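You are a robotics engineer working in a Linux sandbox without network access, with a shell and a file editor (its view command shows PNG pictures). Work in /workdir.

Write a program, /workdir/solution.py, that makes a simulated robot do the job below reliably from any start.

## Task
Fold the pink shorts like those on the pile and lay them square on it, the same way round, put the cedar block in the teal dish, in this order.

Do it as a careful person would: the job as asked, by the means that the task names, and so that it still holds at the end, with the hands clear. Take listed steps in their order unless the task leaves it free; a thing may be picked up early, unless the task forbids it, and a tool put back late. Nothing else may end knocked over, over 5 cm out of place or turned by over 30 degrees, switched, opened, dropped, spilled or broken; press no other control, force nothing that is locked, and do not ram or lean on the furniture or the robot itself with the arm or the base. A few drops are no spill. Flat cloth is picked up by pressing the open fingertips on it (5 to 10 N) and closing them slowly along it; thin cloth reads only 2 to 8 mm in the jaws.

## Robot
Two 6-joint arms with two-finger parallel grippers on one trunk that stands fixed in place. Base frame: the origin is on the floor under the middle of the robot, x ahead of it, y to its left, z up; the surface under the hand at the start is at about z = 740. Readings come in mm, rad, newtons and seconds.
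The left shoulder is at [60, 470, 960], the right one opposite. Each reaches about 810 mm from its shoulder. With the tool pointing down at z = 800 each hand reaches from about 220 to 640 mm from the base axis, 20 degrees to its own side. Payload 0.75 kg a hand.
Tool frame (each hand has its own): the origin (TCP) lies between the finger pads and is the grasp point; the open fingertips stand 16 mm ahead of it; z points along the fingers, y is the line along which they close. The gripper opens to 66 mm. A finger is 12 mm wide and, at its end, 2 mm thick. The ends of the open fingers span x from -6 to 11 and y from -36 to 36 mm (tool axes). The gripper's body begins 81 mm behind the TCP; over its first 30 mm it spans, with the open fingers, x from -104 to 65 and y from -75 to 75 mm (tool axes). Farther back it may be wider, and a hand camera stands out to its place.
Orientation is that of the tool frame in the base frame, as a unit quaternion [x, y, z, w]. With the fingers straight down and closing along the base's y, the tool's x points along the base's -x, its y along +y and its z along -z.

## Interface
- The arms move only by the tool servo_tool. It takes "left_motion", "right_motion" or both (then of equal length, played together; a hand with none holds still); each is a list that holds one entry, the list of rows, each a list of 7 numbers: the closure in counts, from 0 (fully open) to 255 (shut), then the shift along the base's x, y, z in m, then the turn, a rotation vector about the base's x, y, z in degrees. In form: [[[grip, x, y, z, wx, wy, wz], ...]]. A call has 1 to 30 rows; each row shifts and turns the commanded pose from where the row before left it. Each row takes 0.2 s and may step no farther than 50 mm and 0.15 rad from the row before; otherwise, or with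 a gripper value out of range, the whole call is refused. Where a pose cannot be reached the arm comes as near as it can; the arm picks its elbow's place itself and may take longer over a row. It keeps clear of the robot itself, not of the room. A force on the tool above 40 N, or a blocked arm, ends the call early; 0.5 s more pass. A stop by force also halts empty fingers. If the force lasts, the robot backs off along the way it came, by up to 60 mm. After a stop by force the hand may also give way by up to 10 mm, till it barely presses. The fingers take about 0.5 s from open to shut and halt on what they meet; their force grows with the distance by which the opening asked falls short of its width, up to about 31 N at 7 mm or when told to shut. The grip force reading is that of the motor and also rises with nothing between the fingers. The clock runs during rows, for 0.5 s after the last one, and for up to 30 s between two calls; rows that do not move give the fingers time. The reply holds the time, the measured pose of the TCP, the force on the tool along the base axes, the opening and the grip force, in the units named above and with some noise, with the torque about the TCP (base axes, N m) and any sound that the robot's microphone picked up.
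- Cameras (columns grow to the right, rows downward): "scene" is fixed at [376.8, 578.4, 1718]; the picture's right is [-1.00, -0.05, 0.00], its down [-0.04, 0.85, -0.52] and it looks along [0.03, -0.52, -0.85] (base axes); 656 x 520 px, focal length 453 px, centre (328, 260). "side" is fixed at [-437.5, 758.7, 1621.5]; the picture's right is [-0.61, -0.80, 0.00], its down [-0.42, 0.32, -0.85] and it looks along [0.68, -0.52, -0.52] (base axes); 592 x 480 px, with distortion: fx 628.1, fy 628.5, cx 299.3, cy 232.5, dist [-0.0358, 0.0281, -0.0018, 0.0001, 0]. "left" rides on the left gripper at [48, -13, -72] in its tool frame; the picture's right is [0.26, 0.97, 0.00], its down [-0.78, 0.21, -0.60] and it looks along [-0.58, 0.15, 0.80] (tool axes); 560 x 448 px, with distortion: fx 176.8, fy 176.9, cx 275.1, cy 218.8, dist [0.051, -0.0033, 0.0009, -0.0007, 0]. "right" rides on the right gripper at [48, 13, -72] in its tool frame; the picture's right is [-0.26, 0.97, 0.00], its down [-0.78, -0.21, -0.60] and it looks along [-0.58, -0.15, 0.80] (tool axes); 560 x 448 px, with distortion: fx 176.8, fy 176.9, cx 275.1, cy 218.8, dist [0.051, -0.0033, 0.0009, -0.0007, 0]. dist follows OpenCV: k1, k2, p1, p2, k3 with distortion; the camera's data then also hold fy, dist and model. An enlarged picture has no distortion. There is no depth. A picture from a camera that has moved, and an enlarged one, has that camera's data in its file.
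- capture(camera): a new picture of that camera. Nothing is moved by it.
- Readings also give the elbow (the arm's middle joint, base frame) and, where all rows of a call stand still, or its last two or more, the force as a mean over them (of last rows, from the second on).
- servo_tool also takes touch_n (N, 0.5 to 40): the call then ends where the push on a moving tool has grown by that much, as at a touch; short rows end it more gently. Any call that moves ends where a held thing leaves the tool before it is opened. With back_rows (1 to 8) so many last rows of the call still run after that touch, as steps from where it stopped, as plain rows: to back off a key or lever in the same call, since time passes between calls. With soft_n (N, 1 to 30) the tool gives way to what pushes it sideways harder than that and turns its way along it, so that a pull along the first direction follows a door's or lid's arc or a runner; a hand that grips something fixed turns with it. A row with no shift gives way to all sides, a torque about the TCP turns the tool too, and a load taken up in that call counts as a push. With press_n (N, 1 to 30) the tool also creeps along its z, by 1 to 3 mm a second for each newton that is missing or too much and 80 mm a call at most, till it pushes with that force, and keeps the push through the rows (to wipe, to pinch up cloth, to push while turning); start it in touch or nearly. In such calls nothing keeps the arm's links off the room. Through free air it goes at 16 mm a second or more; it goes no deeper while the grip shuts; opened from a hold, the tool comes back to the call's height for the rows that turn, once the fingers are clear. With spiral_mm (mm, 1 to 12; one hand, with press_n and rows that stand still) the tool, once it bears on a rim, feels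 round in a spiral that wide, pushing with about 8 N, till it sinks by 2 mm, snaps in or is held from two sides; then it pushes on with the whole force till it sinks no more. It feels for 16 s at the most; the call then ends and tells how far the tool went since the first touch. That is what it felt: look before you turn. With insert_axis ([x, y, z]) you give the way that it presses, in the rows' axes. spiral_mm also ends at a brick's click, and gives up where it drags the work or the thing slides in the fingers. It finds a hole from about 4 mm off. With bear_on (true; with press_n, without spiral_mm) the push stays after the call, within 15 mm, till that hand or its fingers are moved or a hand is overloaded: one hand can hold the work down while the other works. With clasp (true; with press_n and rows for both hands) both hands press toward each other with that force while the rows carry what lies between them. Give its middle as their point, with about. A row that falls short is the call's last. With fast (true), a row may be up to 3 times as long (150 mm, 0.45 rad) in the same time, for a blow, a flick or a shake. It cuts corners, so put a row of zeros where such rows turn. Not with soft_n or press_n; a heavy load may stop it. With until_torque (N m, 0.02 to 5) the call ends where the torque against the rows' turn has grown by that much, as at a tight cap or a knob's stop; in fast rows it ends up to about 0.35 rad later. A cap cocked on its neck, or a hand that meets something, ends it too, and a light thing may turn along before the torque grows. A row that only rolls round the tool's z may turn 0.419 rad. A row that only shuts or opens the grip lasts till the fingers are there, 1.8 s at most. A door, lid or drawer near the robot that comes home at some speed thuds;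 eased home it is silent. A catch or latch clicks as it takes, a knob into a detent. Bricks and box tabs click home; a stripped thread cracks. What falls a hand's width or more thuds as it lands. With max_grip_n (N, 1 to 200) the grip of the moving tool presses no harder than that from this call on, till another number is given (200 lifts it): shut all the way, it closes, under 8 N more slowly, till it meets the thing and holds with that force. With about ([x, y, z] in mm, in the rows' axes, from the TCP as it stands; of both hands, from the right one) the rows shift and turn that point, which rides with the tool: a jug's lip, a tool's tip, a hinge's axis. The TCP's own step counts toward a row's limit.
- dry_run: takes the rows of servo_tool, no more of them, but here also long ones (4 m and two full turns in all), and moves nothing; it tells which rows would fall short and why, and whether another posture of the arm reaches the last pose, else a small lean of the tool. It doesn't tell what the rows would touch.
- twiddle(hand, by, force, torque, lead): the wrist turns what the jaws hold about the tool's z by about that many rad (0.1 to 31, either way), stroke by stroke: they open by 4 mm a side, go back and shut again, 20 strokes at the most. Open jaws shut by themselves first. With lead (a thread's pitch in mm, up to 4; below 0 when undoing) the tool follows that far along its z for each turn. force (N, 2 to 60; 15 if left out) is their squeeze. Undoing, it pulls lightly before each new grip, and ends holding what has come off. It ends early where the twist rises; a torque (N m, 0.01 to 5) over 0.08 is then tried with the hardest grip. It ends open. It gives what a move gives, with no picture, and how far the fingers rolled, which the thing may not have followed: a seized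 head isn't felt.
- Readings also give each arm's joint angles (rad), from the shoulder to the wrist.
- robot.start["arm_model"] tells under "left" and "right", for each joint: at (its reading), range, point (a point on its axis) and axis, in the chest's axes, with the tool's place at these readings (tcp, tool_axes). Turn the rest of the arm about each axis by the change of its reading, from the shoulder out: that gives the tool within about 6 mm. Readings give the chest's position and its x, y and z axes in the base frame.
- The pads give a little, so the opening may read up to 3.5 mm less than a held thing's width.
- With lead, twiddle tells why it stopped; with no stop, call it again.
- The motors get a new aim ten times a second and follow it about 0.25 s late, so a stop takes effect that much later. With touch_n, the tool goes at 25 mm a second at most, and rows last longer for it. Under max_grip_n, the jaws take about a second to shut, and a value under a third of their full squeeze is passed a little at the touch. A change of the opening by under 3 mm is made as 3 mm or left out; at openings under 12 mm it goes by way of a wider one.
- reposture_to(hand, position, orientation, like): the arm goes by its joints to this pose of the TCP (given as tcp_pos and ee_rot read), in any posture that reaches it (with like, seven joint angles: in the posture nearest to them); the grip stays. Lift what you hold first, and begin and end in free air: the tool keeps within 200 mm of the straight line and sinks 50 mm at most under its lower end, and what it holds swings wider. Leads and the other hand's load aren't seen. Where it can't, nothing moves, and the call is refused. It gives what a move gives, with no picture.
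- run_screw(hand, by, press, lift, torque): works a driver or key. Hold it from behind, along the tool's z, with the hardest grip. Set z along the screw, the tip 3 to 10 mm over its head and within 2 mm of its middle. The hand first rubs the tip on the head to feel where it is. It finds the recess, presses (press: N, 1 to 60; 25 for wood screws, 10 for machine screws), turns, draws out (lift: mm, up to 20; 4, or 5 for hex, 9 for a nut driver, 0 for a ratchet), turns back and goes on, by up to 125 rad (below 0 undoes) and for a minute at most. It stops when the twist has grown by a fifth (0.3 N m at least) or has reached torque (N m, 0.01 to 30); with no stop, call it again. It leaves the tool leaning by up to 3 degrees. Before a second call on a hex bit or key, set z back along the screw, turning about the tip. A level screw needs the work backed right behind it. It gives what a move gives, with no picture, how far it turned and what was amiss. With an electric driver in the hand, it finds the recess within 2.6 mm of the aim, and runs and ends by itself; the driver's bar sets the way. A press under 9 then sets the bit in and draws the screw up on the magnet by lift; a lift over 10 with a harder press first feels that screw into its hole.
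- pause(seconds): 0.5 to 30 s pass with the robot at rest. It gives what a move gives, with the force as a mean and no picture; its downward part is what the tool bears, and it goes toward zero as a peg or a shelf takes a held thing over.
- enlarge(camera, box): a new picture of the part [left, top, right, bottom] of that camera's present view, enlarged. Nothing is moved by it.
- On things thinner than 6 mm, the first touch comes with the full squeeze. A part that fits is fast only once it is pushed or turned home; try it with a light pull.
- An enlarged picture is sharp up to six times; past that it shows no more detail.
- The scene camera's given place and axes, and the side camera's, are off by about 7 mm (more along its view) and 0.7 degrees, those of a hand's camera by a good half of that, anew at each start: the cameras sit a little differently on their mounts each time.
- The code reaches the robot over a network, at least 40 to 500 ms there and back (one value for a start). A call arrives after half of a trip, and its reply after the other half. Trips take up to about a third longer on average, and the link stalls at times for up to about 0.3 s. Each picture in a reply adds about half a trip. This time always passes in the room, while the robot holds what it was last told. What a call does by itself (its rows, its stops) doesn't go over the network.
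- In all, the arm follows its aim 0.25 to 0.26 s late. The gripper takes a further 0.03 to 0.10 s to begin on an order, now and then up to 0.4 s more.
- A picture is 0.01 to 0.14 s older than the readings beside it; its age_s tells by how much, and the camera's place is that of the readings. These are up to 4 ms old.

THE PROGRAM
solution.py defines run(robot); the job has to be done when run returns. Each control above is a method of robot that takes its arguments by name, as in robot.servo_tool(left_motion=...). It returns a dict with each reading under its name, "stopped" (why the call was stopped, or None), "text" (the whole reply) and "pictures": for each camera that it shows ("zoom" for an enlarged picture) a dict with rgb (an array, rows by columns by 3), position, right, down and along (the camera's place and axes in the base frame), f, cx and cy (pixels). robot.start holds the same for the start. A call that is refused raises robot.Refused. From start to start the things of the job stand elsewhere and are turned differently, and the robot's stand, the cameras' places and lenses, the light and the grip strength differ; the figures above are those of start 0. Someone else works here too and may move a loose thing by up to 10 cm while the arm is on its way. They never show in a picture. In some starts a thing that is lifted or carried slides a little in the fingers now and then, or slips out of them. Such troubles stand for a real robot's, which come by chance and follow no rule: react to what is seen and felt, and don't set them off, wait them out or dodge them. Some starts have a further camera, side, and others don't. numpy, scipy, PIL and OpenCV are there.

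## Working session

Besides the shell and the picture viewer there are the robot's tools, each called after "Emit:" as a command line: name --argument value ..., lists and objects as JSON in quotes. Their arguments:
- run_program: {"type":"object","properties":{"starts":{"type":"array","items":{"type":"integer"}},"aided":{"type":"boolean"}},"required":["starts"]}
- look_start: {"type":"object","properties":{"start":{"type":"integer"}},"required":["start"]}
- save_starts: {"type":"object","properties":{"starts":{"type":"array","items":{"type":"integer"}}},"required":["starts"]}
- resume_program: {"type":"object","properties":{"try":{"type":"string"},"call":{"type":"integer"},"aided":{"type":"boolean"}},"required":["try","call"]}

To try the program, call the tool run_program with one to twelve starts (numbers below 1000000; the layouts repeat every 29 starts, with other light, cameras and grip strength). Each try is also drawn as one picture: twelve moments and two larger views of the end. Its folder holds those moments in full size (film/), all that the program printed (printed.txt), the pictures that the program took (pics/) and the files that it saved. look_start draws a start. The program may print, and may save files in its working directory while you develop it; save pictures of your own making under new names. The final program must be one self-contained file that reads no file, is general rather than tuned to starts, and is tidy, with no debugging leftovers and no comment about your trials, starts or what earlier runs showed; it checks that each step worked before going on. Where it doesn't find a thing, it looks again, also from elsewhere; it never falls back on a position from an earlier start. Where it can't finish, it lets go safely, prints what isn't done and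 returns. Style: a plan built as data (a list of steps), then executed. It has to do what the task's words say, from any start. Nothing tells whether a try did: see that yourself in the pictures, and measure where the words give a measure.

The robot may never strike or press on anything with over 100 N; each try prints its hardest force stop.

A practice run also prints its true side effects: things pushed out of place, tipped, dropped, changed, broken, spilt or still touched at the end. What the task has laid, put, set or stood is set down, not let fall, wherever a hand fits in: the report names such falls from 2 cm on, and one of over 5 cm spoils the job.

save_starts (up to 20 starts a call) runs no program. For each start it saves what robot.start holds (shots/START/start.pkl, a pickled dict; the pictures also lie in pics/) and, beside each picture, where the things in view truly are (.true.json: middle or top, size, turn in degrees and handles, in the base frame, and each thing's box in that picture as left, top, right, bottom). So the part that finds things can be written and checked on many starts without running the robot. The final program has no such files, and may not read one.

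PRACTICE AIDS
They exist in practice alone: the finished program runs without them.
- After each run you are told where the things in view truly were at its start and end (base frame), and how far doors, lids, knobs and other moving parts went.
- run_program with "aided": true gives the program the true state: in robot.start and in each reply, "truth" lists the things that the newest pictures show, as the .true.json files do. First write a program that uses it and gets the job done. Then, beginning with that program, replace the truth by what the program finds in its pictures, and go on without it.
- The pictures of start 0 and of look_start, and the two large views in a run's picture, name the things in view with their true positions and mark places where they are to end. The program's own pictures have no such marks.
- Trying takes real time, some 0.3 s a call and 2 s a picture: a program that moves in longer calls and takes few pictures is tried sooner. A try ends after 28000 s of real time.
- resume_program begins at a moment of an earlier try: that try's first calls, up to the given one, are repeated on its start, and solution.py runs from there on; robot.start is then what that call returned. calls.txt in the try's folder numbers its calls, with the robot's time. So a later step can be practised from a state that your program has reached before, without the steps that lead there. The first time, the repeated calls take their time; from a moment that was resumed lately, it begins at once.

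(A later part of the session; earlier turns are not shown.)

```bash
cd /workdir/dev; cat p2.py
```

```text
@dataclass
class Shape:
    """An outline in a thing's own frame: its corners (u, v, height) run clockwise, its sides reach down to foot.

    Each bend is a function that gives the shift of the points for one unit of a further parameter.
    """
    colour: str
    corners: np.ndarray
    foot: float
    yaws: range
    bends: tuple = ()
    usual: tuple = ()

    def __post_init__(self):
        self.corners = np.array(self.corners, float)
        self.top = TABLE + self.corners[:, 2].max()
        points, normals = [], []
        for a, b in zip(self.corners, np.roll(self.corners, -1, axis=0)):
            count = max(1, int(np.linalg.norm(b - a) / 5))
            points += [a + (b - a) * (i + 0.5) / count for i in range(count)]
            normals += [np.cross(UP, b - a) / np.hypot(*(b - a)[:2])] * count
        self.points, self.normals = np.array(points), np.array(normals)

    def place(self, pose, points):
        """Own points (u, v, height) in the base frame; pose is x, y, yaw and the amounts of the bends."""
        points = np.array(points, float)
        u, v = own = points.T[:2]
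        for amount, bend in zip(pose[3:], self.bends):
            du, dv = bend(*own)
            u, v = u + amount * du, v + amount * dv
        return Frame(*pose[:3]).at(u, v) + np.multiply.outer(points.T[2], UP)

    def edges(self, pose, eye):
        """The points and normals of the silhouette as seen from eye."""
        points, normals = self.place(pose, self.points), turn(pose[2]).apply(self.normals)
        facing = np.clip(((eye - points) * normals).sum(1) / 20, 0, 1)
        points[:, 2] += facing * (TABLE + self.foot - points[:, 2])
        return points, normals


def evidence(pictures, points, colour):
    """For each point: 1 where all cameras that see it show this colour, -1 where none does, 0 where it is hidden."""
    labels = np.array([picture.labels_at(picture.pixels(points)) for picture in pictures])
    views = (labels != LABEL["robot"]).sum(0)
    return ((2 * (labels == LABEL[colour]).sum(0) - views) / np.maximum(views, 1)).astype(np.float32)


def pink_extent(pictures, frame, us, vs, z):
    """The last of the vs up to which the strip over us is pink."""
    points = frame.at(*np.meshgrid(us, vs), z)
    return vs[np.cumsum(evidence(pictures, points, "pink").mean(1)).argmax()]


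def find_slit(picture, frame):
    """How far to the left of the frame's origin a thin line runs through the cloth along u, or None."""
    us, vs = np.arange(-40.0, 41.0, 2.0), np.arange(-42.0, 43.0)
    best = (0.02, None)
    for slant in np.arange(-0.12, 0.13, 0.03):
        u, v = np.meshgrid(us, vs)
        pixels = picture.pixels(frame.at(u, v + slant * u, TABLE + 4)).astype(np.float32)
        tones = cv2.remap(picture.tones, pixels[..., 0], pixels[..., 1], cv2.INTER_LINEAR)
        left, middle, right = tones[16:], tones[8:-8], tones[:-16]
        apart = np.linalg.norm(middle - (left + right) / 2, axis=-1) - np.linalg.norm(left - right, axis=-1) / 2
        score = np.median(apart, axis=1)
        if score.max() > best[0]:
            best = (score.max(), vs[8 + score.argmax()])
    note("slit", best[0] * 100, best[1] if best[1] is not None else 999)
    return best[1]


def rough_pose(shape, pictures, near=None):
    """The best match of the filled outline with the table seen from above, and its share of a full match."""
    size = np.linalg.norm(shape.corners[:, :2], axis=1).max()
    cell = 5.0 if size > 100 else 2.5
    x, y = np.mgrid[50:900:cell, -850:700:cell]
    seen = evidence(pictures, np.stack([x, y, np.full_like(x, shape.top)], -1), shape.colour)
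    allowed = np.hypot(x - near[0], y - near[1]) < near[2] if near else x > 0
    half = int(size / cell) + 6
    bent = list(shape.usual) or [0.0] * len(shape.bends)
    best = (-2.0, None)
    for yaw in shape.yaws:
        corners = shape.place([0, 0, yaw, *bent], shape.corners)[:, 1::-1] / cell + half
        inside = cv2.fillPoly(np.zeros((2 * half + 1,) * 2, np.float32), [corners.round().astype(np.int32)], 1)
        kernel = 2 * inside - cv2.dilate(inside, np.ones((9, 9)))
        match = cv2.filter2D(seen, -1, kernel / np.abs(kernel).sum(), borderType=cv2.BORDER_CONSTANT)
        index = np.unravel_index(np.where(allowed, match, -1).argmax(), match.shape)
        if match[index] > best[0]:
            best = (match[index], [x[index], y[index], yaw, *bent])
    return np.array(best[1]), best[0]


def edge_hits(picture, shape, pose, window):
    """For each point of the outline, the nearest pixel on its normal, within window mm, where the colour ends."""
    points, normals = shape.edges(pose, picture.place)
    origin = picture.pixels(points)
    along = picture.pixels(points + np.cross(normals, UP)) - origin
    out = along[:, ::-1] * [1, -1]
    out /= np.linalg.norm(out, axis=1, keepdims=True) + 1e-9
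    outward = ((picture.pixels(points + normals) - origin) * out).sum(1)
    out *= np.sign(outward)[:, None]
    steps = np.arange(-70, 70, 0.5)
    labels = picture.labels_at(origin[:, None] + steps[:, None] * out[:, None])
    own, hidden = labels == LABEL[shape.colour], labels == LABEL["robot"]
    ends = own[:, :-12] & own[:, 4:-8] & ~own[:, 5:-7] & ~own[:, 12:] & ~hidden[:, 12:]
    offsets = steps[4:-8] + 0.25
    away = np.where(ends, np.abs(offsets), np.inf)
    found = away.min(1) < np.maximum(window * np.abs(outward), 2.0)
    return found, (origin + offsets[away.argmin(1)][:, None] * out)[found], out[found], np.abs(outward)[found]


def fit_outline(shape, pose, pictures, doubts, windows):
    """Fit the pose and each camera's error to the edges. Returns the pose and the share of the outline that was met."""
    size, expected = len(pose), [picture.error.copy() for picture in pictures]
    spread = np.concatenate([np.repeat(doubt, 3) for doubt in doubts])
    state = np.concatenate([pose, np.zeros(len(spread))])
    loose = np.array([200.0, 200.0, 45.0] + [20.0] * len(shape.bends))
    for window in windows:
        hits = [edge_hits(picture, shape, state[:size], window) for picture in pictures]

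        def misses(guess):
            parts = [(guess[:size] - pose) / loose, guess[size:] / spread]
            for i, (picture, (found, pixels, out, scale)) in enumerate(zip(pictures, hits)):
                points = shape.edges(guess[:size], picture.place)[0][found]
                error = expected[i] + guess[size + 6 * i:size + 6 * i + 6]
                miss = ((picture.pixels(points, error) - pixels) * out).sum(1) / np.hypot(1.0, scale * window / 5)
                parts.append(0.4 * np.sign(miss) * np.sqrt(np.log1p(miss * miss)))
            return np.concatenate(parts)

        state = least_squares(misses, state, x_scale=np.concatenate([np.ones(size), spread]), max_nfev=12).x
        for i, picture in enumerate(pictures):
            picture.error = expected[i] + state[size + 6 * i:size + 6 * i + 6]
    return state[:size], np.any([hit[0] for hit in hits], axis=0).mean()


def raised(corners, height):
    return np.column_stack([corners, np.broadcast_to(height, len(corners))])


def rectangle(length, width, height):
    return raised(np.array([(-1, -1), (-1, 1), (1, 1), (1, -1)]) * [length / 2, width / 2], height)


# The shorts' frame has its origin in the middle of the waistband; the legs lie toward -u.
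LENGTH = 480.0
LEFT_HALF = np.array([(0, 36), (0, 317), (172, 301), (192, 286), (220, 285), (262, 277), (325, 258), (398, 224),
                      (441, 199), (480, 197)], float) - [LENGTH, 0]
RIGHT_HALF = LEFT_HALF[::-1] * [1, -1]
CROTCH = np.array([(160, -20), (176, -16), (187, -9), (192, 0), (187, 9), (176, 16), (160, 20)], float) - [LENGTH, 0]
FLAT = raised(np.vstack([LEFT_HALF, RIGHT_HALF, CROTCH]), 5)

SHORTS = Shape("pink", FLAT, 3, range(-30, 31, 3))
JOINED = Shape("pink", raised(np.vstack([LEFT_HALF, RIGHT_HALF]), 5), 3, range(-30, 31, 3), usual=(42, 0, 0, 0), bends=(
    lambda u, v: (-np.abs(v) / LENGTH, np.sign(v) * u / LENGTH),       # the halves swing in about the waistband
    lambda u, v: (0 * u, np.sign(v) * np.minimum(u / 192 + 1.5, 0)),   # the legs shear inward
    lambda u, v: (0 * u, (u / LENGTH) ** 2),                           # the whole is bowed sideways
    lambda u, v: (v / 317, 0 * u)))                                    # one half lies ahead of the other
HALVED = Shape("pink", raised(np.vstack([RIGHT_HALF[:-1], [(-LENGTH, -30), (0, 0)]]), 16), 3, range(-30, 31, 3),
               usual=(-7, -11, -26, -2), bends=(
    lambda u, v: (0 * u, (v > -35) * (1 + u / LENGTH)),                # the fold's edge at the waistband
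    lambda u, v: (0 * u, (v > -35) * -u / LENGTH),                     # and at the hem
    lambda u, v: ((u / LENGTH + 0.5) * (1 + v / 250), 0 * u),          # the length along the fold
    lambda u, v: ((u / LENGTH + 0.5) * -v / 250, 0 * u)))              # and along the side seam
PILE_SIZE, PILE_TOP = np.array([278.0, 317.0]), TABLE + 32
PILE = Shape("blue", [(-135, -120, 28), (-135, 152, 32), (134, 152, 32), (134, -36, 32), (95, -39, 30), (63, -58, 26),
                      (63, -135, 20), (50, -138, 20), (50, -151, 18), (-67, -137, 20)], 17, range(-30, 31, 3))
BLOCK = Shape("cedar", rectangle(55, 36, 22), 0, range(-90, 90, 6))
DISH = Shape("teal", rectangle(108, 108, 22), 12, range(-45, 45, 6))


# ---------------------------------------------------------------- arms

LEFT, RIGHT = HANDS = ("left", "right")
SHOULDER = {LEFT: np.array([60.0, 470.0, 960.0]), RIGHT: np.array([60.0, -470.0, 960.0])}
UPPER_ARM, FOREARM, WRIST_TO_TIP, TCP_TO_TIP, OPEN = 305.8, 300.0, 215.7, 16.0, 66.0


def attitude(yaw=0.0, lean=0.0):
    """Fingers down and closing across the heading yaw, their tips leaning toward it."""
    return turn(yaw) * turn(-lean, [0.0, 1.0, 0.0]) * Rot.from_quat([0, 1, 0, 0])


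def room(hand, tip, tools, least_bend=0.15):
    """How far, in mm or their like, the arm stays from its limits for each tool attitude (as matrices).

    A wrist that is bent less than least_bend (rad) may flip over.
    """
    def dot(a, b):
        return (a * b).sum(-1)

    along = tools[..., 2]
    wrist = tip - WRIST_TO_TIP * along - SHOULDER[hand]
    span, swing = np.linalg.norm(wrist, axis=-1), np.arctan2(wrist[..., 1], wrist[..., 0])
    spread = np.clip((UPPER_ARM ** 2 + span ** 2 - FOREARM ** 2) / (2 * UPPER_ARM * span), -1, 1)
    drop = np.arccos(wrist[..., 2] / span) - np.arccos(spread)
    elbow = UPPER_ARM * np.stack([np.sin(drop) * np.cos(swing), np.sin(drop) * np.sin(swing), np.cos(drop)], -1)
    forearm = (wrist - elbow) / np.linalg.norm(wrist - elbow, axis=-1, keepdims=True)
    side = np.stack([-np.sin(swing), np.cos(swing), 0 * swing], -1)
    bend = np.arccos(np.clip(dot(forearm, along), -1, 1))
    twist = np.arctan2(dot(along, side), dot(along, np.cross(side, forearm)))
    hinge = np.cross(forearm, along)
    roll = np.arctan2(dot(np.cross(hinge, tools[..., 1]), along), dot(hinge, tools[..., 1]))
    return np.min([585 - span, (1.4 - drop) * 300, (2.1 - bend) * 200, (bend - least_bend) * 200,
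                   (1.9 - np.abs(twist)) * 100, (2.9 - np.abs(roll)) * 100], axis=0)


def within_reach(hand, tip, tool, cheap, dear, ratio=3.0, limits=(60, 45), least_bend=0.15):
    """The attitude tool, turned as little as it takes to reach tip: rather about the axis cheap than about dear."""
    a, b = np.mgrid[-limits[0]:limits[0] + 1:2.0, -limits[1]:limits[1] + 1:1.5].reshape(2, -1)
    tools = Rot.from_rotvec(np.outer(b, dear), degrees=True) * Rot.from_rotvec(np.outer(a, cheap), degrees=True) * tool
    lack = np.maximum(0, 8 - room(hand, tip, tools.as_matrix(), least_bend))
    return tools[np.argmin(np.hypot(a, ratio * b) + 10 * lack)]


def reachable(hand, tip, tool):
    return tip, within_reach(hand, tip, tool, np.array([1.0, 0, 0]), np.array([0, 1.0, 0]), ratio=1.0)


class Arms:
    """Moves the fingertips. A waypoint maps hands to (tip, attitude) or (tip, attitude, opening)."""

    def __init__(self, robot):
        self.robot, self.reading = robot, robot.start
        self.skew = {hand: Rot.identity() for hand in HANDS}    # true attitude = skew * read attitude
        self.offset = {hand: np.zeros(3) for hand in HANDS}     # true tip = read tip + offset
        self.opening = {hand: OPEN for hand in HANDS}
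        self.sent = {hand: self.read(hand) for hand in HANDS}

    def read(self, hand):
        tool = Rot.from_quat(self.reading[hand + "_ee_rot"])
        return self.reading[hand + "_tcp_pos"] + tool.apply(TCP_TO_TIP * UP), tool

    def tip(self, hand):
        return self.read(hand)[0] + self.offset[hand]

    def aim(self, hand):
        return self.sent[hand][0] + self.offset[hand], self.skew[hand] * self.sent[hand][1]

    def width(self, hand):
        return self.reading[hand + "_grip_width"]

    def shifted(self, hands, shift):
        return {hand: (self.aim(hand)[0] + shift, self.aim(hand)[1]) for hand in hands}

    def lifted(self, hands, shift):
        return {hand: reachable(hand, *point) for hand, point in self.shifted(hands, shift).items()}

    def holding(self, hands, least=1.0):
        return all(self.width(hand) > least for hand in hands)

    def states(self, way, step):
        """The commanded tip, attitude and opening of each hand, row by row."""
        now = {hand: (*self.sent[hand], self.opening[hand]) for hand in HANDS if any(hand in point for point in way)}
        for point in way:
            goal = {**now, **{hand: (*point[hand], now[hand][2])[:3] for hand in point}}
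            turns = {hand: (goal[hand][1] * now[hand][1].inv()).as_rotvec() for hand in now}
            count = int(np.ceil(max(1, *(np.linalg.norm(goal[hand][0] - now[hand][0]) / step for hand in now),
                                    *(np.linalg.norm(turns[hand]) / 0.14 for hand in now))))
            for share in np.arange(1, count + 1) / count:
                yield {hand: (tip + share * (goal[hand][0] - tip), Rot.from_rotvec(share * turns[hand]) * tool,
                              opening + share * (goal[hand][2] - opening)) for hand, (tip, tool, opening) in now.items()}
            now = goal

    def rows(self, states):
        """The arguments of servo_tool that lead through these states."""
        rows = {hand: [] for hand in states[0]}
        for state in states:
            for hand, (tip, tool, opening) in state.items():
                last_tip, last_tool = self.sent[hand]
                shift = tip - last_tip - tool.apply(TCP_TO_TIP * UP) + last_tool.apply(TCP_TO_TIP * UP)
                rows[hand].append([float(np.clip(255 * (1 - opening / OPEN), 0, 255)), *(shift / 1000).tolist(),
                                   *(tool * last_tool.inv()).as_rotvec(degrees=True).tolist()])
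                self.sent[hand] = (tip, tool)
        return {hand + "_motion": [rows[hand]] for hand in rows}

    def move(self, *way, step=46.0, **options):
        """Go through the waypoints. Returns whether the hands got to the last one."""
        way = [{hand: (tip - self.offset[hand], self.skew[hand].inv() * tool, *opening)
                for hand, (tip, tool, *opening) in point.items()} for point in way]
        missed = 0.0
        while way and missed < 20:
            states = list(self.states(way, step))
            self.reading = self.robot.servo_tool(**self.rows(states[:30]), **options)
            short = re.findall(r"(left|right) hand out of reach.*?row (\d+).*?short by ([\d.]+) mm and ([\d.]+)", self.reading["text"])
            done = int(short[0][1]) if short else min(30, len(states))
            for hand, (tip, tool, opening) in states[done - 1].items():
                self.sent[hand], self.opening[hand] = (tip, tool), opening
            if self.reading["stopped"]:
                self.sent.update({hand: self.read(hand) for hand in states[0]})
                return False
            for hand, _, gap, angle in short:       # the command stays where the arm could get to
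                (tip, tool), (read_tip, read_tool) = self.sent[hand], self.read(hand)
                share = min(1.0, float(gap) / (np.linalg.norm(read_tip - tip) + 1e-6))
                self.sent[hand] = (tip + share * (read_tip - tip), read_tool if float(angle) else tool)
                missed += float(gap) + 100 * float(angle)
            way = states[done:]
        return missed < 20

    def travel(self, point):
        """Go to a waypoint in free air; a wound-up arm that can't is first brought back into its starting posture."""
        start = self.robot.start
        if self.move(point):
            return True
        for hand in point:
            if np.linalg.norm(self.tip(hand) - point[hand][0]) > 35:
                self.reading = self.robot.reposture_to(hand=hand, position=start[hand + "_tcp_pos"],
                                                       orientation=start[hand + "_ee_rot"], like=start[hand + "_joint angles"])
                self.sent[hand] = self.read(hand)
        return self.move(point)

    def grip(self, hands, opening, **options):
        return self.move({hand: (*self.aim(hand), opening) for hand in hands}, **options)

    def settle(self, point):
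        """Take out most of what the soft joints trail sideways behind this waypoint; returns it so corrected."""
        return {hand: (tip + 0.8 * (tip - self.tip(hand)) * [1, 1, 0], *rest) for hand, (tip, *rest) in point.items()}

    def press(self, spots, depth):
        """Come down on the spots (waypoints for the fingertips) till the soft joints have given way by depth."""
        def above(point, height):
            return {hand: (tip + (height + heel(tool)) * UP, tool, *rest) for hand, (tip, tool, *rest) in point.items()}

        def heel(tool):
            return max(tool.apply([-11.0, 0.0, 0.0])[2], tool.apply([6.0, 0.0, 0.0])[2])

        if not self.move(above(spots, 50), above(spots, 12)):
            return False
        depths = {hand: depth + np.clip(self.tip(hand)[2] - self.aim(hand)[0][2] - 4, 0, 6) for hand in spots}
        spots = self.settle(spots)
        self.move(above(spots, 3), above(spots, -depth / 2), above(spots, -depth))
        for _ in range(3):
            lacks = {hand: depths[hand] + self.aim(hand)[0][2] - self.tip(hand)[2] for hand in spots}
            if max(lacks.values()) < 1.5:
                break
            self.move({hand: self.shifted([hand], -min(lack + 1, 7) * UP)[hand] for hand, lack in lacks.items() if lack > 0})
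        return all(self.tip(hand)[2] < spots[hand][0][2] + 22 for hand in spots)

    def pinch(self, spots, depth, first=OPEN):
        """Gather flat cloth between the fingers; a part stroke to the opening first deepens the catch."""
        if not self.press(spots, depth):
            return False
        note("snap", "pressed")
        if first < OPEN:
            down, up = self.shifted(spots, 0), self.shifted(spots, 40 * UP)
            self.grip(spots, first)
            self.move(up, step=25)
            self.move({hand: (*up[hand], OPEN) for hand in spots})
            self.move(down, step=15)
        self.grip(spots, 0.0, max_grip_n=28)
        note("snap", "shut")
        return True


class Eyes:
    """Finds things. The first survey learns each camera's error; each later one tells where the fingertips truly are."""

    def __init__(self, robot, arms):
        self.robot, self.arms = robot, arms
        self.fixed = [camera for camera in ("scene", "side") if camera in robot.start["pictures"]]
        self.errors, self.pictures = {}, []

    def look(self, hands):
        return [Picture(camera, self.robot.capture(camera=camera)["pictures"][camera], self.errors.get(camera, np.zeros(6)),
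                        self.arms.read(camera)[0] if camera in HANDS else None) for camera in (*hands, *self.fixed)]

    def calibrate(self, shape):
        pictures = self.look(HANDS)
        doubts = [(3.0, 5.0) if picture.camera in HANDS else (0.5, 5.0) for picture in pictures]
        pose, share = fit_outline(shape, rough_pose(shape, pictures)[0], pictures, doubts, (45, 30, 18, 10, 7))
        if share < 0.7:
            return None
        for picture in pictures:
            self.errors[picture.camera] = picture.error
        self.correct_hands(pictures)
        return pose

    def correct_hands(self, pictures):
        for picture in pictures:
            if picture.camera in HANDS:
                self.arms.skew[picture.camera] = Rot.from_rotvec(picture.error[:3], degrees=True)
                self.arms.offset[picture.camera] = picture.error[3:] * [1, 1, 0]

    def find(self, shape, pictures, near=None, least=0.5):
        """The pose of the shape in these pictures, or None."""
        pose, match = rough_pose(shape, pictures, near)
        doubts = [(1.0, 4.0) if picture.camera in HANDS else (0.1, 1.0) for picture in pictures]
        windows = (40, 25, 14, 8) if shape.colour == "pink" else (20, 12, 7)
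        pose, share = fit_outline(shape, pose, pictures, doubts, windows)
        note("find", shape, pose, match, share, pictures)
        return pose if match > 0.2 and share >= least else None

    def sight(self, shape, hands, near=None, least=0.5):
        """Find the shape, and learn from it where these hands truly are in their present posture."""
        self.pictures = self.look(hands)
        pose = self.find(shape, self.pictures, near, least)
        if pose is not None:
            self.correct_hands(self.pictures)
        return pose


def note(*args):
    pass
```

```bash
cd /workdir/dev; cat bd.py; cat mock.py; cat harness.py; cat rl.py
```

```text
from po import *
A=[]
for d in sorted(sum([glob.glob(f'/workdir/runs/{r}_start*') for r in sys.argv[1:]],[])):
    L=open(d+'/log.txt').read()
    if 'SNAP laid2' not in L: continue
    pile=Frame(*json.loads(re.findall(r'STEP measure_pile.*?FIND PILE (\S+)',L,re.S)[-1])); p0=json.loads(re.findall(r'RESULT hang2 .* pile (\S+) (\S+)',L)[0][0]); o=[]
    for k,m in enumerate(re.findall(r'RESULT laid2 .* pile (\S+) (\S+)',L)):
        P,_=scene(d,'laid2',k); frame=Frame(pile.x,pile.y,pile.yaw+180); cam=frame.local(P.place)[0]-135
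        z=PILE_TOP+np.interp(cam,(-60,60),(-2,-15)); outs,strips=np.arange(-30,60),np.arange(-140,111,3)
        seen=evidence([P],frame.at(*np.meshgrid(135+outs,strips),z),'blue'); ends=outs[seen.cumsum(1).argmax(1)]; good=seen.cumsum(1).max(1)>12
        e=np.sort(ends[good]); o.append(f"true {p0[0]-json.loads(m[0])[0]} n{good.sum()} "+(f"{e[-5]} {np.median(e):.0f}" if len(e)>=5 else '-'))
    print(d.split('start')[1],round(cam),*o,sep=' | ')
import sys; sys.path.insert(0,'/workdir/dev')
import numpy as np, geo, sol as m
from scipy.spatial.transform import Rotation as R
import os,inspect
src=inspect.getsource(m.room); src=src[:src.index('    return np.min')].replace('def room','def joints')+'    return np.round([span,drop,bend,twist,roll],2).tolist()'
ns=dict(vars(m)); exec(src,ns); joints=ns['joints']
class Robot:
    class Refused(Exception): pass
    def __init__(s,i): s.start=geo.start(i); s.r={k:v for k,v in s.start.items()}; s.t=0
    def capture(s,camera): return s.start
    def servo_tool(s,**kw):
        r=dict(s.r); fr=sys._getframe(1)
        while fr.f_code.co_name in('move','grip','press','pinch'): fr=fr.f_back
        for h in m.HANDS:
            if h+'_motion' in kw:
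                p=np.array(r[h+'_tcp_pos']); Q=R.from_quat(r[h+'_ee_rot']); worst=(99,)
                rows=kw[h+'_motion'][0]; assert 1<=len(rows)<=30
                for row in rows:
                    assert np.linalg.norm(row[1:4])<=.05 and np.linalg.norm(row[4:])<=np.degrees(.15),(row,fr.f_lineno)
                    p=p+np.array(row[1:4])*1000; Q=R.from_rotvec(row[4:],degrees=True)*Q
                    g=m.room(h,p+Q.apply([0,0,16]),Q.as_matrix()); jb=joints(h,p+Q.apply([0,0,16]),Q.as_matrix())[2]; g=min(g,(jb-float(os.environ.get('B',0)))*200)
                    if os.environ.get('J')==fr.f_code.co_name+h: print('   ',p.round(),Q.apply([0,0,1]).round(2),joints(h,p+Q.apply([0,0,16]),Q.as_matrix()))
                    if g<worst[0]: worst=(g,p.round().tolist(),Q.apply([0,0,1]).round(2).tolist())
                if worst[0]<0: print('  reach',fr.f_code.co_name,fr.f_lineno,h,round(worst[0]),*worst[1:])
                if V: print(round(worst[0]),fr.f_code.co_name,fr.f_lineno,h,len(rows),p.round(),'z',Q.apply([0,0,1]).round(2),'y',Q.apply([0,1,0]).round(2))
                r[h+'_tcp_pos']=p.tolist(); r[h+'_ee_rot']=Q.as_quat().tolist(); r[h+'_grip_width']=max(66*(1-row[0]/255),getattr(s,'held',5))
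        s.t+=len(rows)*.2+.8; s.r=r; return r
V=len(sys.argv)>1 and sys.argv[1]=='v'
for i in map(int,sys.argv[1+V:]):
    T=geo.fulltruth(i); S=T['pink shorts']['neck']; b=T.get('folded blue shorts') or T.get('folded yellow shorts') or dict(centre=[380,S[1]-490],yaw=-90); st={'pile':np.array([*b['centre'][:2],b['yaw']+90])}
    def note(k,*a):
        if k=='job': st['job']=a[0]
    d=T.get('cedar block') or dict(centre=[700,-450],yaw=0); st['block']=np.array([*d['centre'][:2],d['yaw']])
    def find(self,shape,*a,**k):
        j=st['job']
        if shape is m.SHORTS: return np.array([*j.work_place.at(418,0)[:2],6.])
        if shape is m.JOINED: return np.array([*j.work_place.at(425,0)[:2],5,42,0,0,0.])
        if shape is m.HALVED: return np.array([668,215,0,0,0,0,0.])
        if shape in (): pass
        if shape is j.pile_shape or shape is m.PILE: return st['pile'] if j.pile is None else np.array([j.pile.x,j.pile.y,j.pile.yaw])
        if shape is m.BLOCK: return st['block'].copy()
        d=T['teal dish']; return np.array([*(d.get('centre') or d['top'])[:2],d['yaw']])
    if 'sb' not in globals(): sb,tb=m.Job.set_block,m.Job.take_block
    def set_block(self,hand,spot,tool): sb(self,hand,spot,tool); st['block']=np.array([*spot[:2],m.heading(-tool.apply([1,0,0]))])
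    def take_block(self,*a): r.held=36; return tb(self,*a)
    m.Job.set_block,m.Job.take_block=set_block,take_block
    if 'sh' not in globals(): sh=m.Job.see_pile
    def see_pile(self,near):
        if self.pile is not None: self.pile=near
        sh(self,near)
    m.Job.see_pile=see_pile
    m.note=note; m.Job.see_offset=lambda j:np.array([j.way_left(j.pile).mean(),*(eval(os.environ.get('O','18,.05')) if len(j.tolerances)==3 else (0,0))]); m.Eyes.find=find; m.Eyes.calibrate=lambda s,x:np.array([S[0],S[1],0.]); m.Eyes.look=lambda s,h:[type('P',(),{'error':0})()]*2; m.Eyes.correct_hands=lambda s,p:0; m.find_slit=lambda *a:0; cnt=[0]
    def pe(p,f,u,v,z):
        if v[0]==70: return 150.
        if abs(v[0])>abs(v[-1]): return 27*np.sign(v[0])
        return v[50]
    m.pink_extent=pe
    import os; m.T.update(eval(os.environ.get('T','{}'))) if hasattr(m,'T') else 0
    r=Robot(i); m.run(r); print('start',i,'time',round(r.t))
"""logging only"""
import os,sys,time,pickle,numpy as np,json
START=int(os.getcwd().split('start')[-1].split('_')[0])
LOG=open('log.txt','w'); T0=time.time(); truth={}; ST={}
def log(*a): LOG.write(' '.join(map(str,a))+'\n'); LOG.flush()
def I(a,n=0): return str((np.round(np.array(a,float),n) if n else np.round(np.array(a,float)).astype(int)).tolist()).replace(' ','')
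class Wrap:
    def __init__(s,r): s._r=r; s.start=r.start; s.Refused=r.Refused; s.n=0; s.take(r.start)
    def take(s,r):
        for t in r.get('truth') or []: truth.setdefault(t['name'],{}).update(t)
    def __getattr__(s,k):
        f=getattr(s._r,k)
        def call(**kw):
            r=f(**kw); s.n+=1; s.take(r)
            if k=='servo_tool':
                a=ST['job'].arms; fr=sys._getframe(1)
                while fr.f_code.co_name in('move','grip','<genexpr>'): fr=fr.f_back
                o=[]
                for h in('left','right'):
                    if h+'_motion' in kw:
                        from scipy.spatial.transform import Rotation as R
                        tip=np.array(r[h+'_tcp_pos'])+R.from_quat(r[h+'_ee_rot']).apply([0,0,16])
                        Q=R.from_quat(r[h+'_ee_rot']); o.append(f"{h[0]}{I(tip+a.offset[h])} e{I(tip-a.sent[h][0])} F{I(r[h+'_contact_force'])} w={r[h+'_grip_width']} g={r[h+'_grasp_force']} M{I(r[h+'_torque'],2)} a{I((Q*a.sent[h][1].inv()).as_rotvec(degrees=True),1)} tilt={np.degrees(np.arcsin((a.skew[h]*Q).apply([0,1,0])[2])):.1f}")
                x=' | '.join(l[:200] for l in r['text'].split('\n') if ': [' not in l and not l.startswith(('t:','left_g','right_g','stopped','stops so')))
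                log(s.n,f"{fr.f_code.co_name}:{fr.f_lineno} t={r['t']}",*o,('!! '+(r['stopped'] or '')[:80]+x) if r['stopped'] or x else '')
            return r
        return call
def install(m,robot):
    w=Wrap(robot); names={id(v):k for k,v in vars(m).items() if type(v).__name__=='Shape'}
    def note(kind,*a):
        if kind=='job': ST['job']=a[0]
        elif kind=='find':
            shape,pose,match,share,P=a; e=ST['job'].eyes.errors; n=names.get(id(shape),'PACKET'); t=''
            tn={'PILE':'folded blue shorts','PACKET':'folded blue shorts','BLOCK':'cedar block','DISH':'teal dish'}.get(n)
            if tn and 'centre' in truth.get(tn,{}): t='err'+I([*(pose[:2]-truth[tn]['centre'][:2]),(pose[2]-truth[tn]['yaw']+45)%90-45],1)
            log(' FIND',n,I(pose,1),t,round(float(match),2),round(float(share),2),*[p.camera[0]+I(p.error-e[p.camera],1)+'off'+I(p.error[3:]) for p in P if p.camera in('left','right')])
        elif kind=='snap':
            for c in ('scene',)+(('right',) if a[0] in('end','test','failed','test2','hang2','pressed','shut') else ()): w.capture(camera=c)
            t=truth.get('pink shorts')
            if t:
                log(' SNAP',a[0],w.n,I(t['own_corners']),I(t['neck']),t['top_z'])
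                b=truth.get('folded blue shorts')
                if a[0] in('end','hang2','laid2','final') and b:
                    F=m.Frame(*b['centre'][:2],b['yaw']+90); P=np.array(t['own_corners']+[t['neck']]); q=F.local(P)+[139,-158.5]
                    log(' RESULT',a[0],'HR,HL,WL,WR,S',I(np.c_[q,P[:,2]-772]),t['top_z']-772,'C'+I(F.local(np.array(t['corners']))+[139,-158.5]),'pile',I(b['centre'][:2]),b['yaw']+90)
            pickle.dump((ST['job'].eyes.errors,truth,ST['job'].pile),open('state.pkl','wb')) if 0 else None
            json.dump(dict(errors={k:v.tolist() for k,v in ST['job'].eyes.errors.items()},truth=truth,pile=ST['job'].pile and [ST['job'].pile.x,ST['job'].pile.y,ST['job'].pile.yaw]),open('state.json','w'))
        elif kind=='truth':
            w.capture(camera='scene'); t=truth['pink shorts']; return np.array(t['own_corners']+[t['neck']])
        elif kind=='step':
            log('STEP',a[0],f'W={time.time()-T0:.0f}')
            if a[0]=='centre_shorts':
                j=ST['job']; t=truth.get('pink shorts')
                log(' CAL',I(j.shorts,1),t and I(j.shorts[:2]-t['neck'][:2]),*[k+I(v,1) for k,v in j.eyes.errors.items()],I(list(j.arms.offset.values())))
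            if a[0]=='fetch_pile': note('snap','halved')
        else: log(' '+kind,*[I(x,1) if not isinstance(x,str) else x for x in a])
    m.note=note; m.print=lambda *a:(log('PRINT',*a),print(*a))
    return w
"""rl.py RUN: every lay of every start"""
import sys,glob,re,json,numpy as np
J=lambda a:str(np.round(a).astype(int).tolist()).replace(' ','')
def out(m):
    Q=np.vstack([np.array(json.loads(m[0]))[:,:2],json.loads(m[2])]); return [Q[:,0].max()-278,Q[:,1].max(),-Q[:,0].min(),-Q[:,1].min()-317]
for d in sorted(sum([glob.glob(f'/workdir/runs/{r}_start*') for r in sys.argv[1:]],[]),key=lambda f:int(f.split('start')[1])):
    L=open(d+'/log.txt').read(); R=lambda t:re.findall(rf'RESULT {t} \S+ (\S+) (\S+) C(\S+) pile (\S+) (\S+)',L)
    o=re.findall(r'n: off (\[[^]]*\])\n n: o ([^;]*);\n n: pulled \S.*? left (\[[^]]*\])',L); h=R('hang2')
    if not h: print(d,'no lay'); continue
    p0=np.array(json.loads(h[0][3])); print(d.split('start')[1],'pile',h[0][3],h[0][4],'end',*[J(out(m)) for m in R('end')[-1:]+R('final')[-1:]],'seen',*re.findall(r'beyond (\[[^]]*\])',L)[-1:])
    for m,e,g in zip(R('laid2'),o,h):
        G=np.array(json.loads(g[0])); print('   ',J(out(m)),'blue',J(json.loads(m[3])-p0),'o',e[1],re.sub(' +',' ',e[0]),'hangz',J(G[:,2]),'u',J(G[:,0]))
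```

```bash
cd /workdir/dev; sed -n 232,272p p3.py; python3 bd.py 037 038; cat po.py
```

```text
    def push_aside(self, goal):
        """One push toward goal, on the place of the pile's side that also turns it as needed."""
        pile = self.pile
        way = np.array([goal.x - pile.x, goal.y - pile.y, goal.yaw - pile.yaw])
        way /= np.ceil(abs(way[1]) / LONGEST_PUSH)
        middle = Frame(0, 0, pile.yaw + way[2] / 2)
        ahead, across = middle.local(way)
        ahead, side = np.clip(ahead, *np.array([-0.45, 0.45]) * abs(across)), -np.sign(across)
        end = Frame(*Frame(pile.x, pile.y, middle.yaw).at(ahead, across)[:2], pile.yaw + way[2])
        u = (PILE_GYRATION ** 2 * np.radians(way[2]) + side * 155 * ahead) / across
        u = np.clip(u, max(-85, 250 - pile.at(0, side * 155)[0]), 90 if side > 0 else 40)
        v = 170.0 if side > 0 else -10 + np.interp(u, PILE.corners[[0, -1, -2], 0], PILE.corners[[0, -1, -2], 1])
        note("n:", f"shove {np.round([pile.x, pile.y, pile.yaw], 1)} way {way.round(1)} u {u:.0f};")
        self.push(end, np.array([u, v]), 90 * side)

    def move_pile(self, goal):
        """Push till the pile is at goal and clear of the robot's trunk, from which only a zigzag takes it away."""
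        for _ in range(7):
            pile, shape = self.pile, self.pile_shape
            beside, beyond = abs(goal.y - pile.y), max(0, pile.x - goal.x)
            if np.hypot(beside, 1.3 * beyond) < 22:
                if shape.place([pile.x, pile.y, pile.yaw], shape.corners)[:, 0].min() > TRUNK + 7:
                    return True
                self.push_aside(Frame(pile.x + 15, pile.y + 55, goal.yaw))
            elif beside > min(beyond, 22):
                self.push_aside(goal)
            else:
                note("n:", f"back {beyond:.0f};")
                self.push(Frame(*pile.at(-beyond, 0)[:2], pile.yaw), np.array([163.0, 12.0]), 0)
        return False

    def fetch_pile(self):
        """Slide the pile to where both hands reach over it."""
        self.see_pile(Frame(360, -460, 0))
        home = self.pile_home = self.pile
        x = min(392, home.x + 0.25 * abs(home.y + 200))
        goal = Frame(x, 0, np.interp(x, [358, 392], [4, 10]))
        clear = goal.local(HALVED.place(self.shorts, HALVED.points))[:, 1].min() - 14 - PILE_SIZE[1] / 2
        goal.y = np.clip(clear / goal.v[1], -250, -200)
        note("goal", [goal.x, goal.y, goal.yaw])
100 | -112 | true 1 n0 -
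106 | -315 | true 5 n14 -3 -5
108 | 51 | true 3 n21 9 8
131 | 299 | true 2 n63 -2 -3
132 | -228 | true 1 n0 -
136 | -411 | true 2 n21 -6 -8
142 | -143 | true 19 n45 18 17
145 | -102 | true 2 n14 1 0
58 | 143 | true 0 n0 -
63 | 350 | true 1 n36 0 -1
74 | -227 | true 2 n5 -16 -16
78 | -366 | true 1 n28 -6 -7
12 | 131 | true 2 n38 4 3 | true 3 n20 5 5
129 | 387 | true 1 n73 -7 -8 | true 3 n70 -5 -7 | true 4 n76 -4 -6
14 | 128 | true 3 n51 2 1 | true 25 n66 25 23
161 | -208 | true 4 n4 - | true 7 n18 5 5
165 | -346 | true 2 n18 -5 -6 | true 5 n12 -2 -3
2 | 371 | true 4 n80 -7 -8 | true 5 n84 -5 -6
44 | 295 | true 3 n66 0 -4 | true 6 n66 3 0
55 | -41 | true 28 n38 29 28 | true 30 n51 31 29
6 | 351 | true 0 n0 - | true 1 n0 - | true 1 n22 1 1
87 | -285 | true 1 n1 - | true 3 n8 0 0
9 | -163 | true 0 n8 -4 -4 | true 1 n8 -2 -2
92 | 462 | true 1 n61 -10 -13 | true 4 n59 -11 -13
"""offline check of the overhang estimator on the laid2 pictures"""
import sys,glob,cv2,json,re,numpy as np
sys.path.insert(0,'/workdir/dev')
from geo import *
import sol
from sol import *
def scene(d,tag,k=-1):
    L=open(d+'/log.txt').read(); st=json.load(open(d+'/state.json'))
    caps=[int(l.split()[0]) for l in open(d+'/calls.txt') if 'capture' in l or 'enlarge' in l]; al=[f for f in sorted(glob.glob(f'{d}/pics/*.png')) if '/000_' not in f]
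    n=int(re.findall(rf' SNAP {tag} (\d+)',L)[k]); f=[f for c,f in zip(caps,al) if f.endswith('scene.png') and c<=n][-1]; p=load(f)
    P=sol.Picture('scene',p,st['errors']['scene']); P.rgb=p['rgb']; return P,L
# side (deg), from, to along it, height when seen from inside, height when seen from outside
BANDS=[(90,-70,10,20,4),(90,30,135,20,4),(0,60,150,18,12),(0,-40,50,22,14),(-90,-70,90,9,2)]
def band(picture,pile,side,a,b,top,foot):
    frame=Frame(pile.x,pile.y,pile.yaw+side); half=PILE_SIZE[abs(side)//90]/2
    along=np.arange(a,b+1,3.0)*(-1 if side==90 else 1); outs=np.arange(half-60,half+80)
    z=PILE_TOP+np.interp(frame.local(picture.place)[0]-half,[-60,60],[top,foot])
    seen=evidence([picture],frame.at(*np.meshgrid(outs,along),z),'pink')
    ends=seen.cumsum(1).argmax(1); i=np.argsort(ends)[-2]
    clear=np.array([(row[e+6:e+36]<0).any() for row,e in zip(seen,ends)])
    return pile.local(frame.at(outs[ends[i]],along[i])),outs[ends[i]]-half,clear.mean(),frame.local(picture.place)[0]-half
if __name__=='__main__':
    A=[]
    for d in sorted(sum([glob.glob(f'/workdir/runs/{r}_start*') for r in sys.argv[1:]],[])):
        if 'SNAP laid2' not in open(d+'/log.txt').read(): continue
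        P,L=scene(d,'laid2'); pile=Frame(*json.loads(re.findall(r'STEP measure_pile.*?FIND PILE (\S+)',L,re.S)[-1]))
        B=[band(P,pile,*b) for b in BANDS]; est=[max(B[2][1],B[3][1]),max(B[0][1],B[1][1]),B[4][1]]; T=[]
        for tag in('laid2','end'):
            m=re.findall(rf'RESULT {tag} \S+ (\S+) (\S+) C(\S+) pile (\S+) (\S+)',L)[-1]; Q=np.vstack([np.array(json.loads(m[0]))[:,:2],json.loads(m[2])])
            T+=[Q[:,0].max()-278,Q[:,1].max(),-Q[:,1].min()-317]
        A.append(est+T+[B[0][3]])
        print(d.split('/')[-1].replace('_start','/'),*[f'{b[1]:.0f}'+('' if b[2]>.6 else f'?{b[2]:.1f}') for b in B],'| est',np.round(est).astype(int),'laid',np.array(T[:3]),'end',np.array(T[3:]),'cam',round(B[0][3]),round(B[2][3]),'perr',re.findall(r'STEP measure_pile.*?FIND PILE \S+ (\S+)',L,re.S)[-1])
    A=np.array(A)
    for name,E in(('laid',A[:,:3]-A[:,3:6]),('end',A[:,:3]-A[:,6:9])):
        for s in(1,-1): k=A[:,9]*s>0; print(name,'cam',s,k.sum(),np.median(E[k],0).round(1),E[k].std(0).round(1))
```

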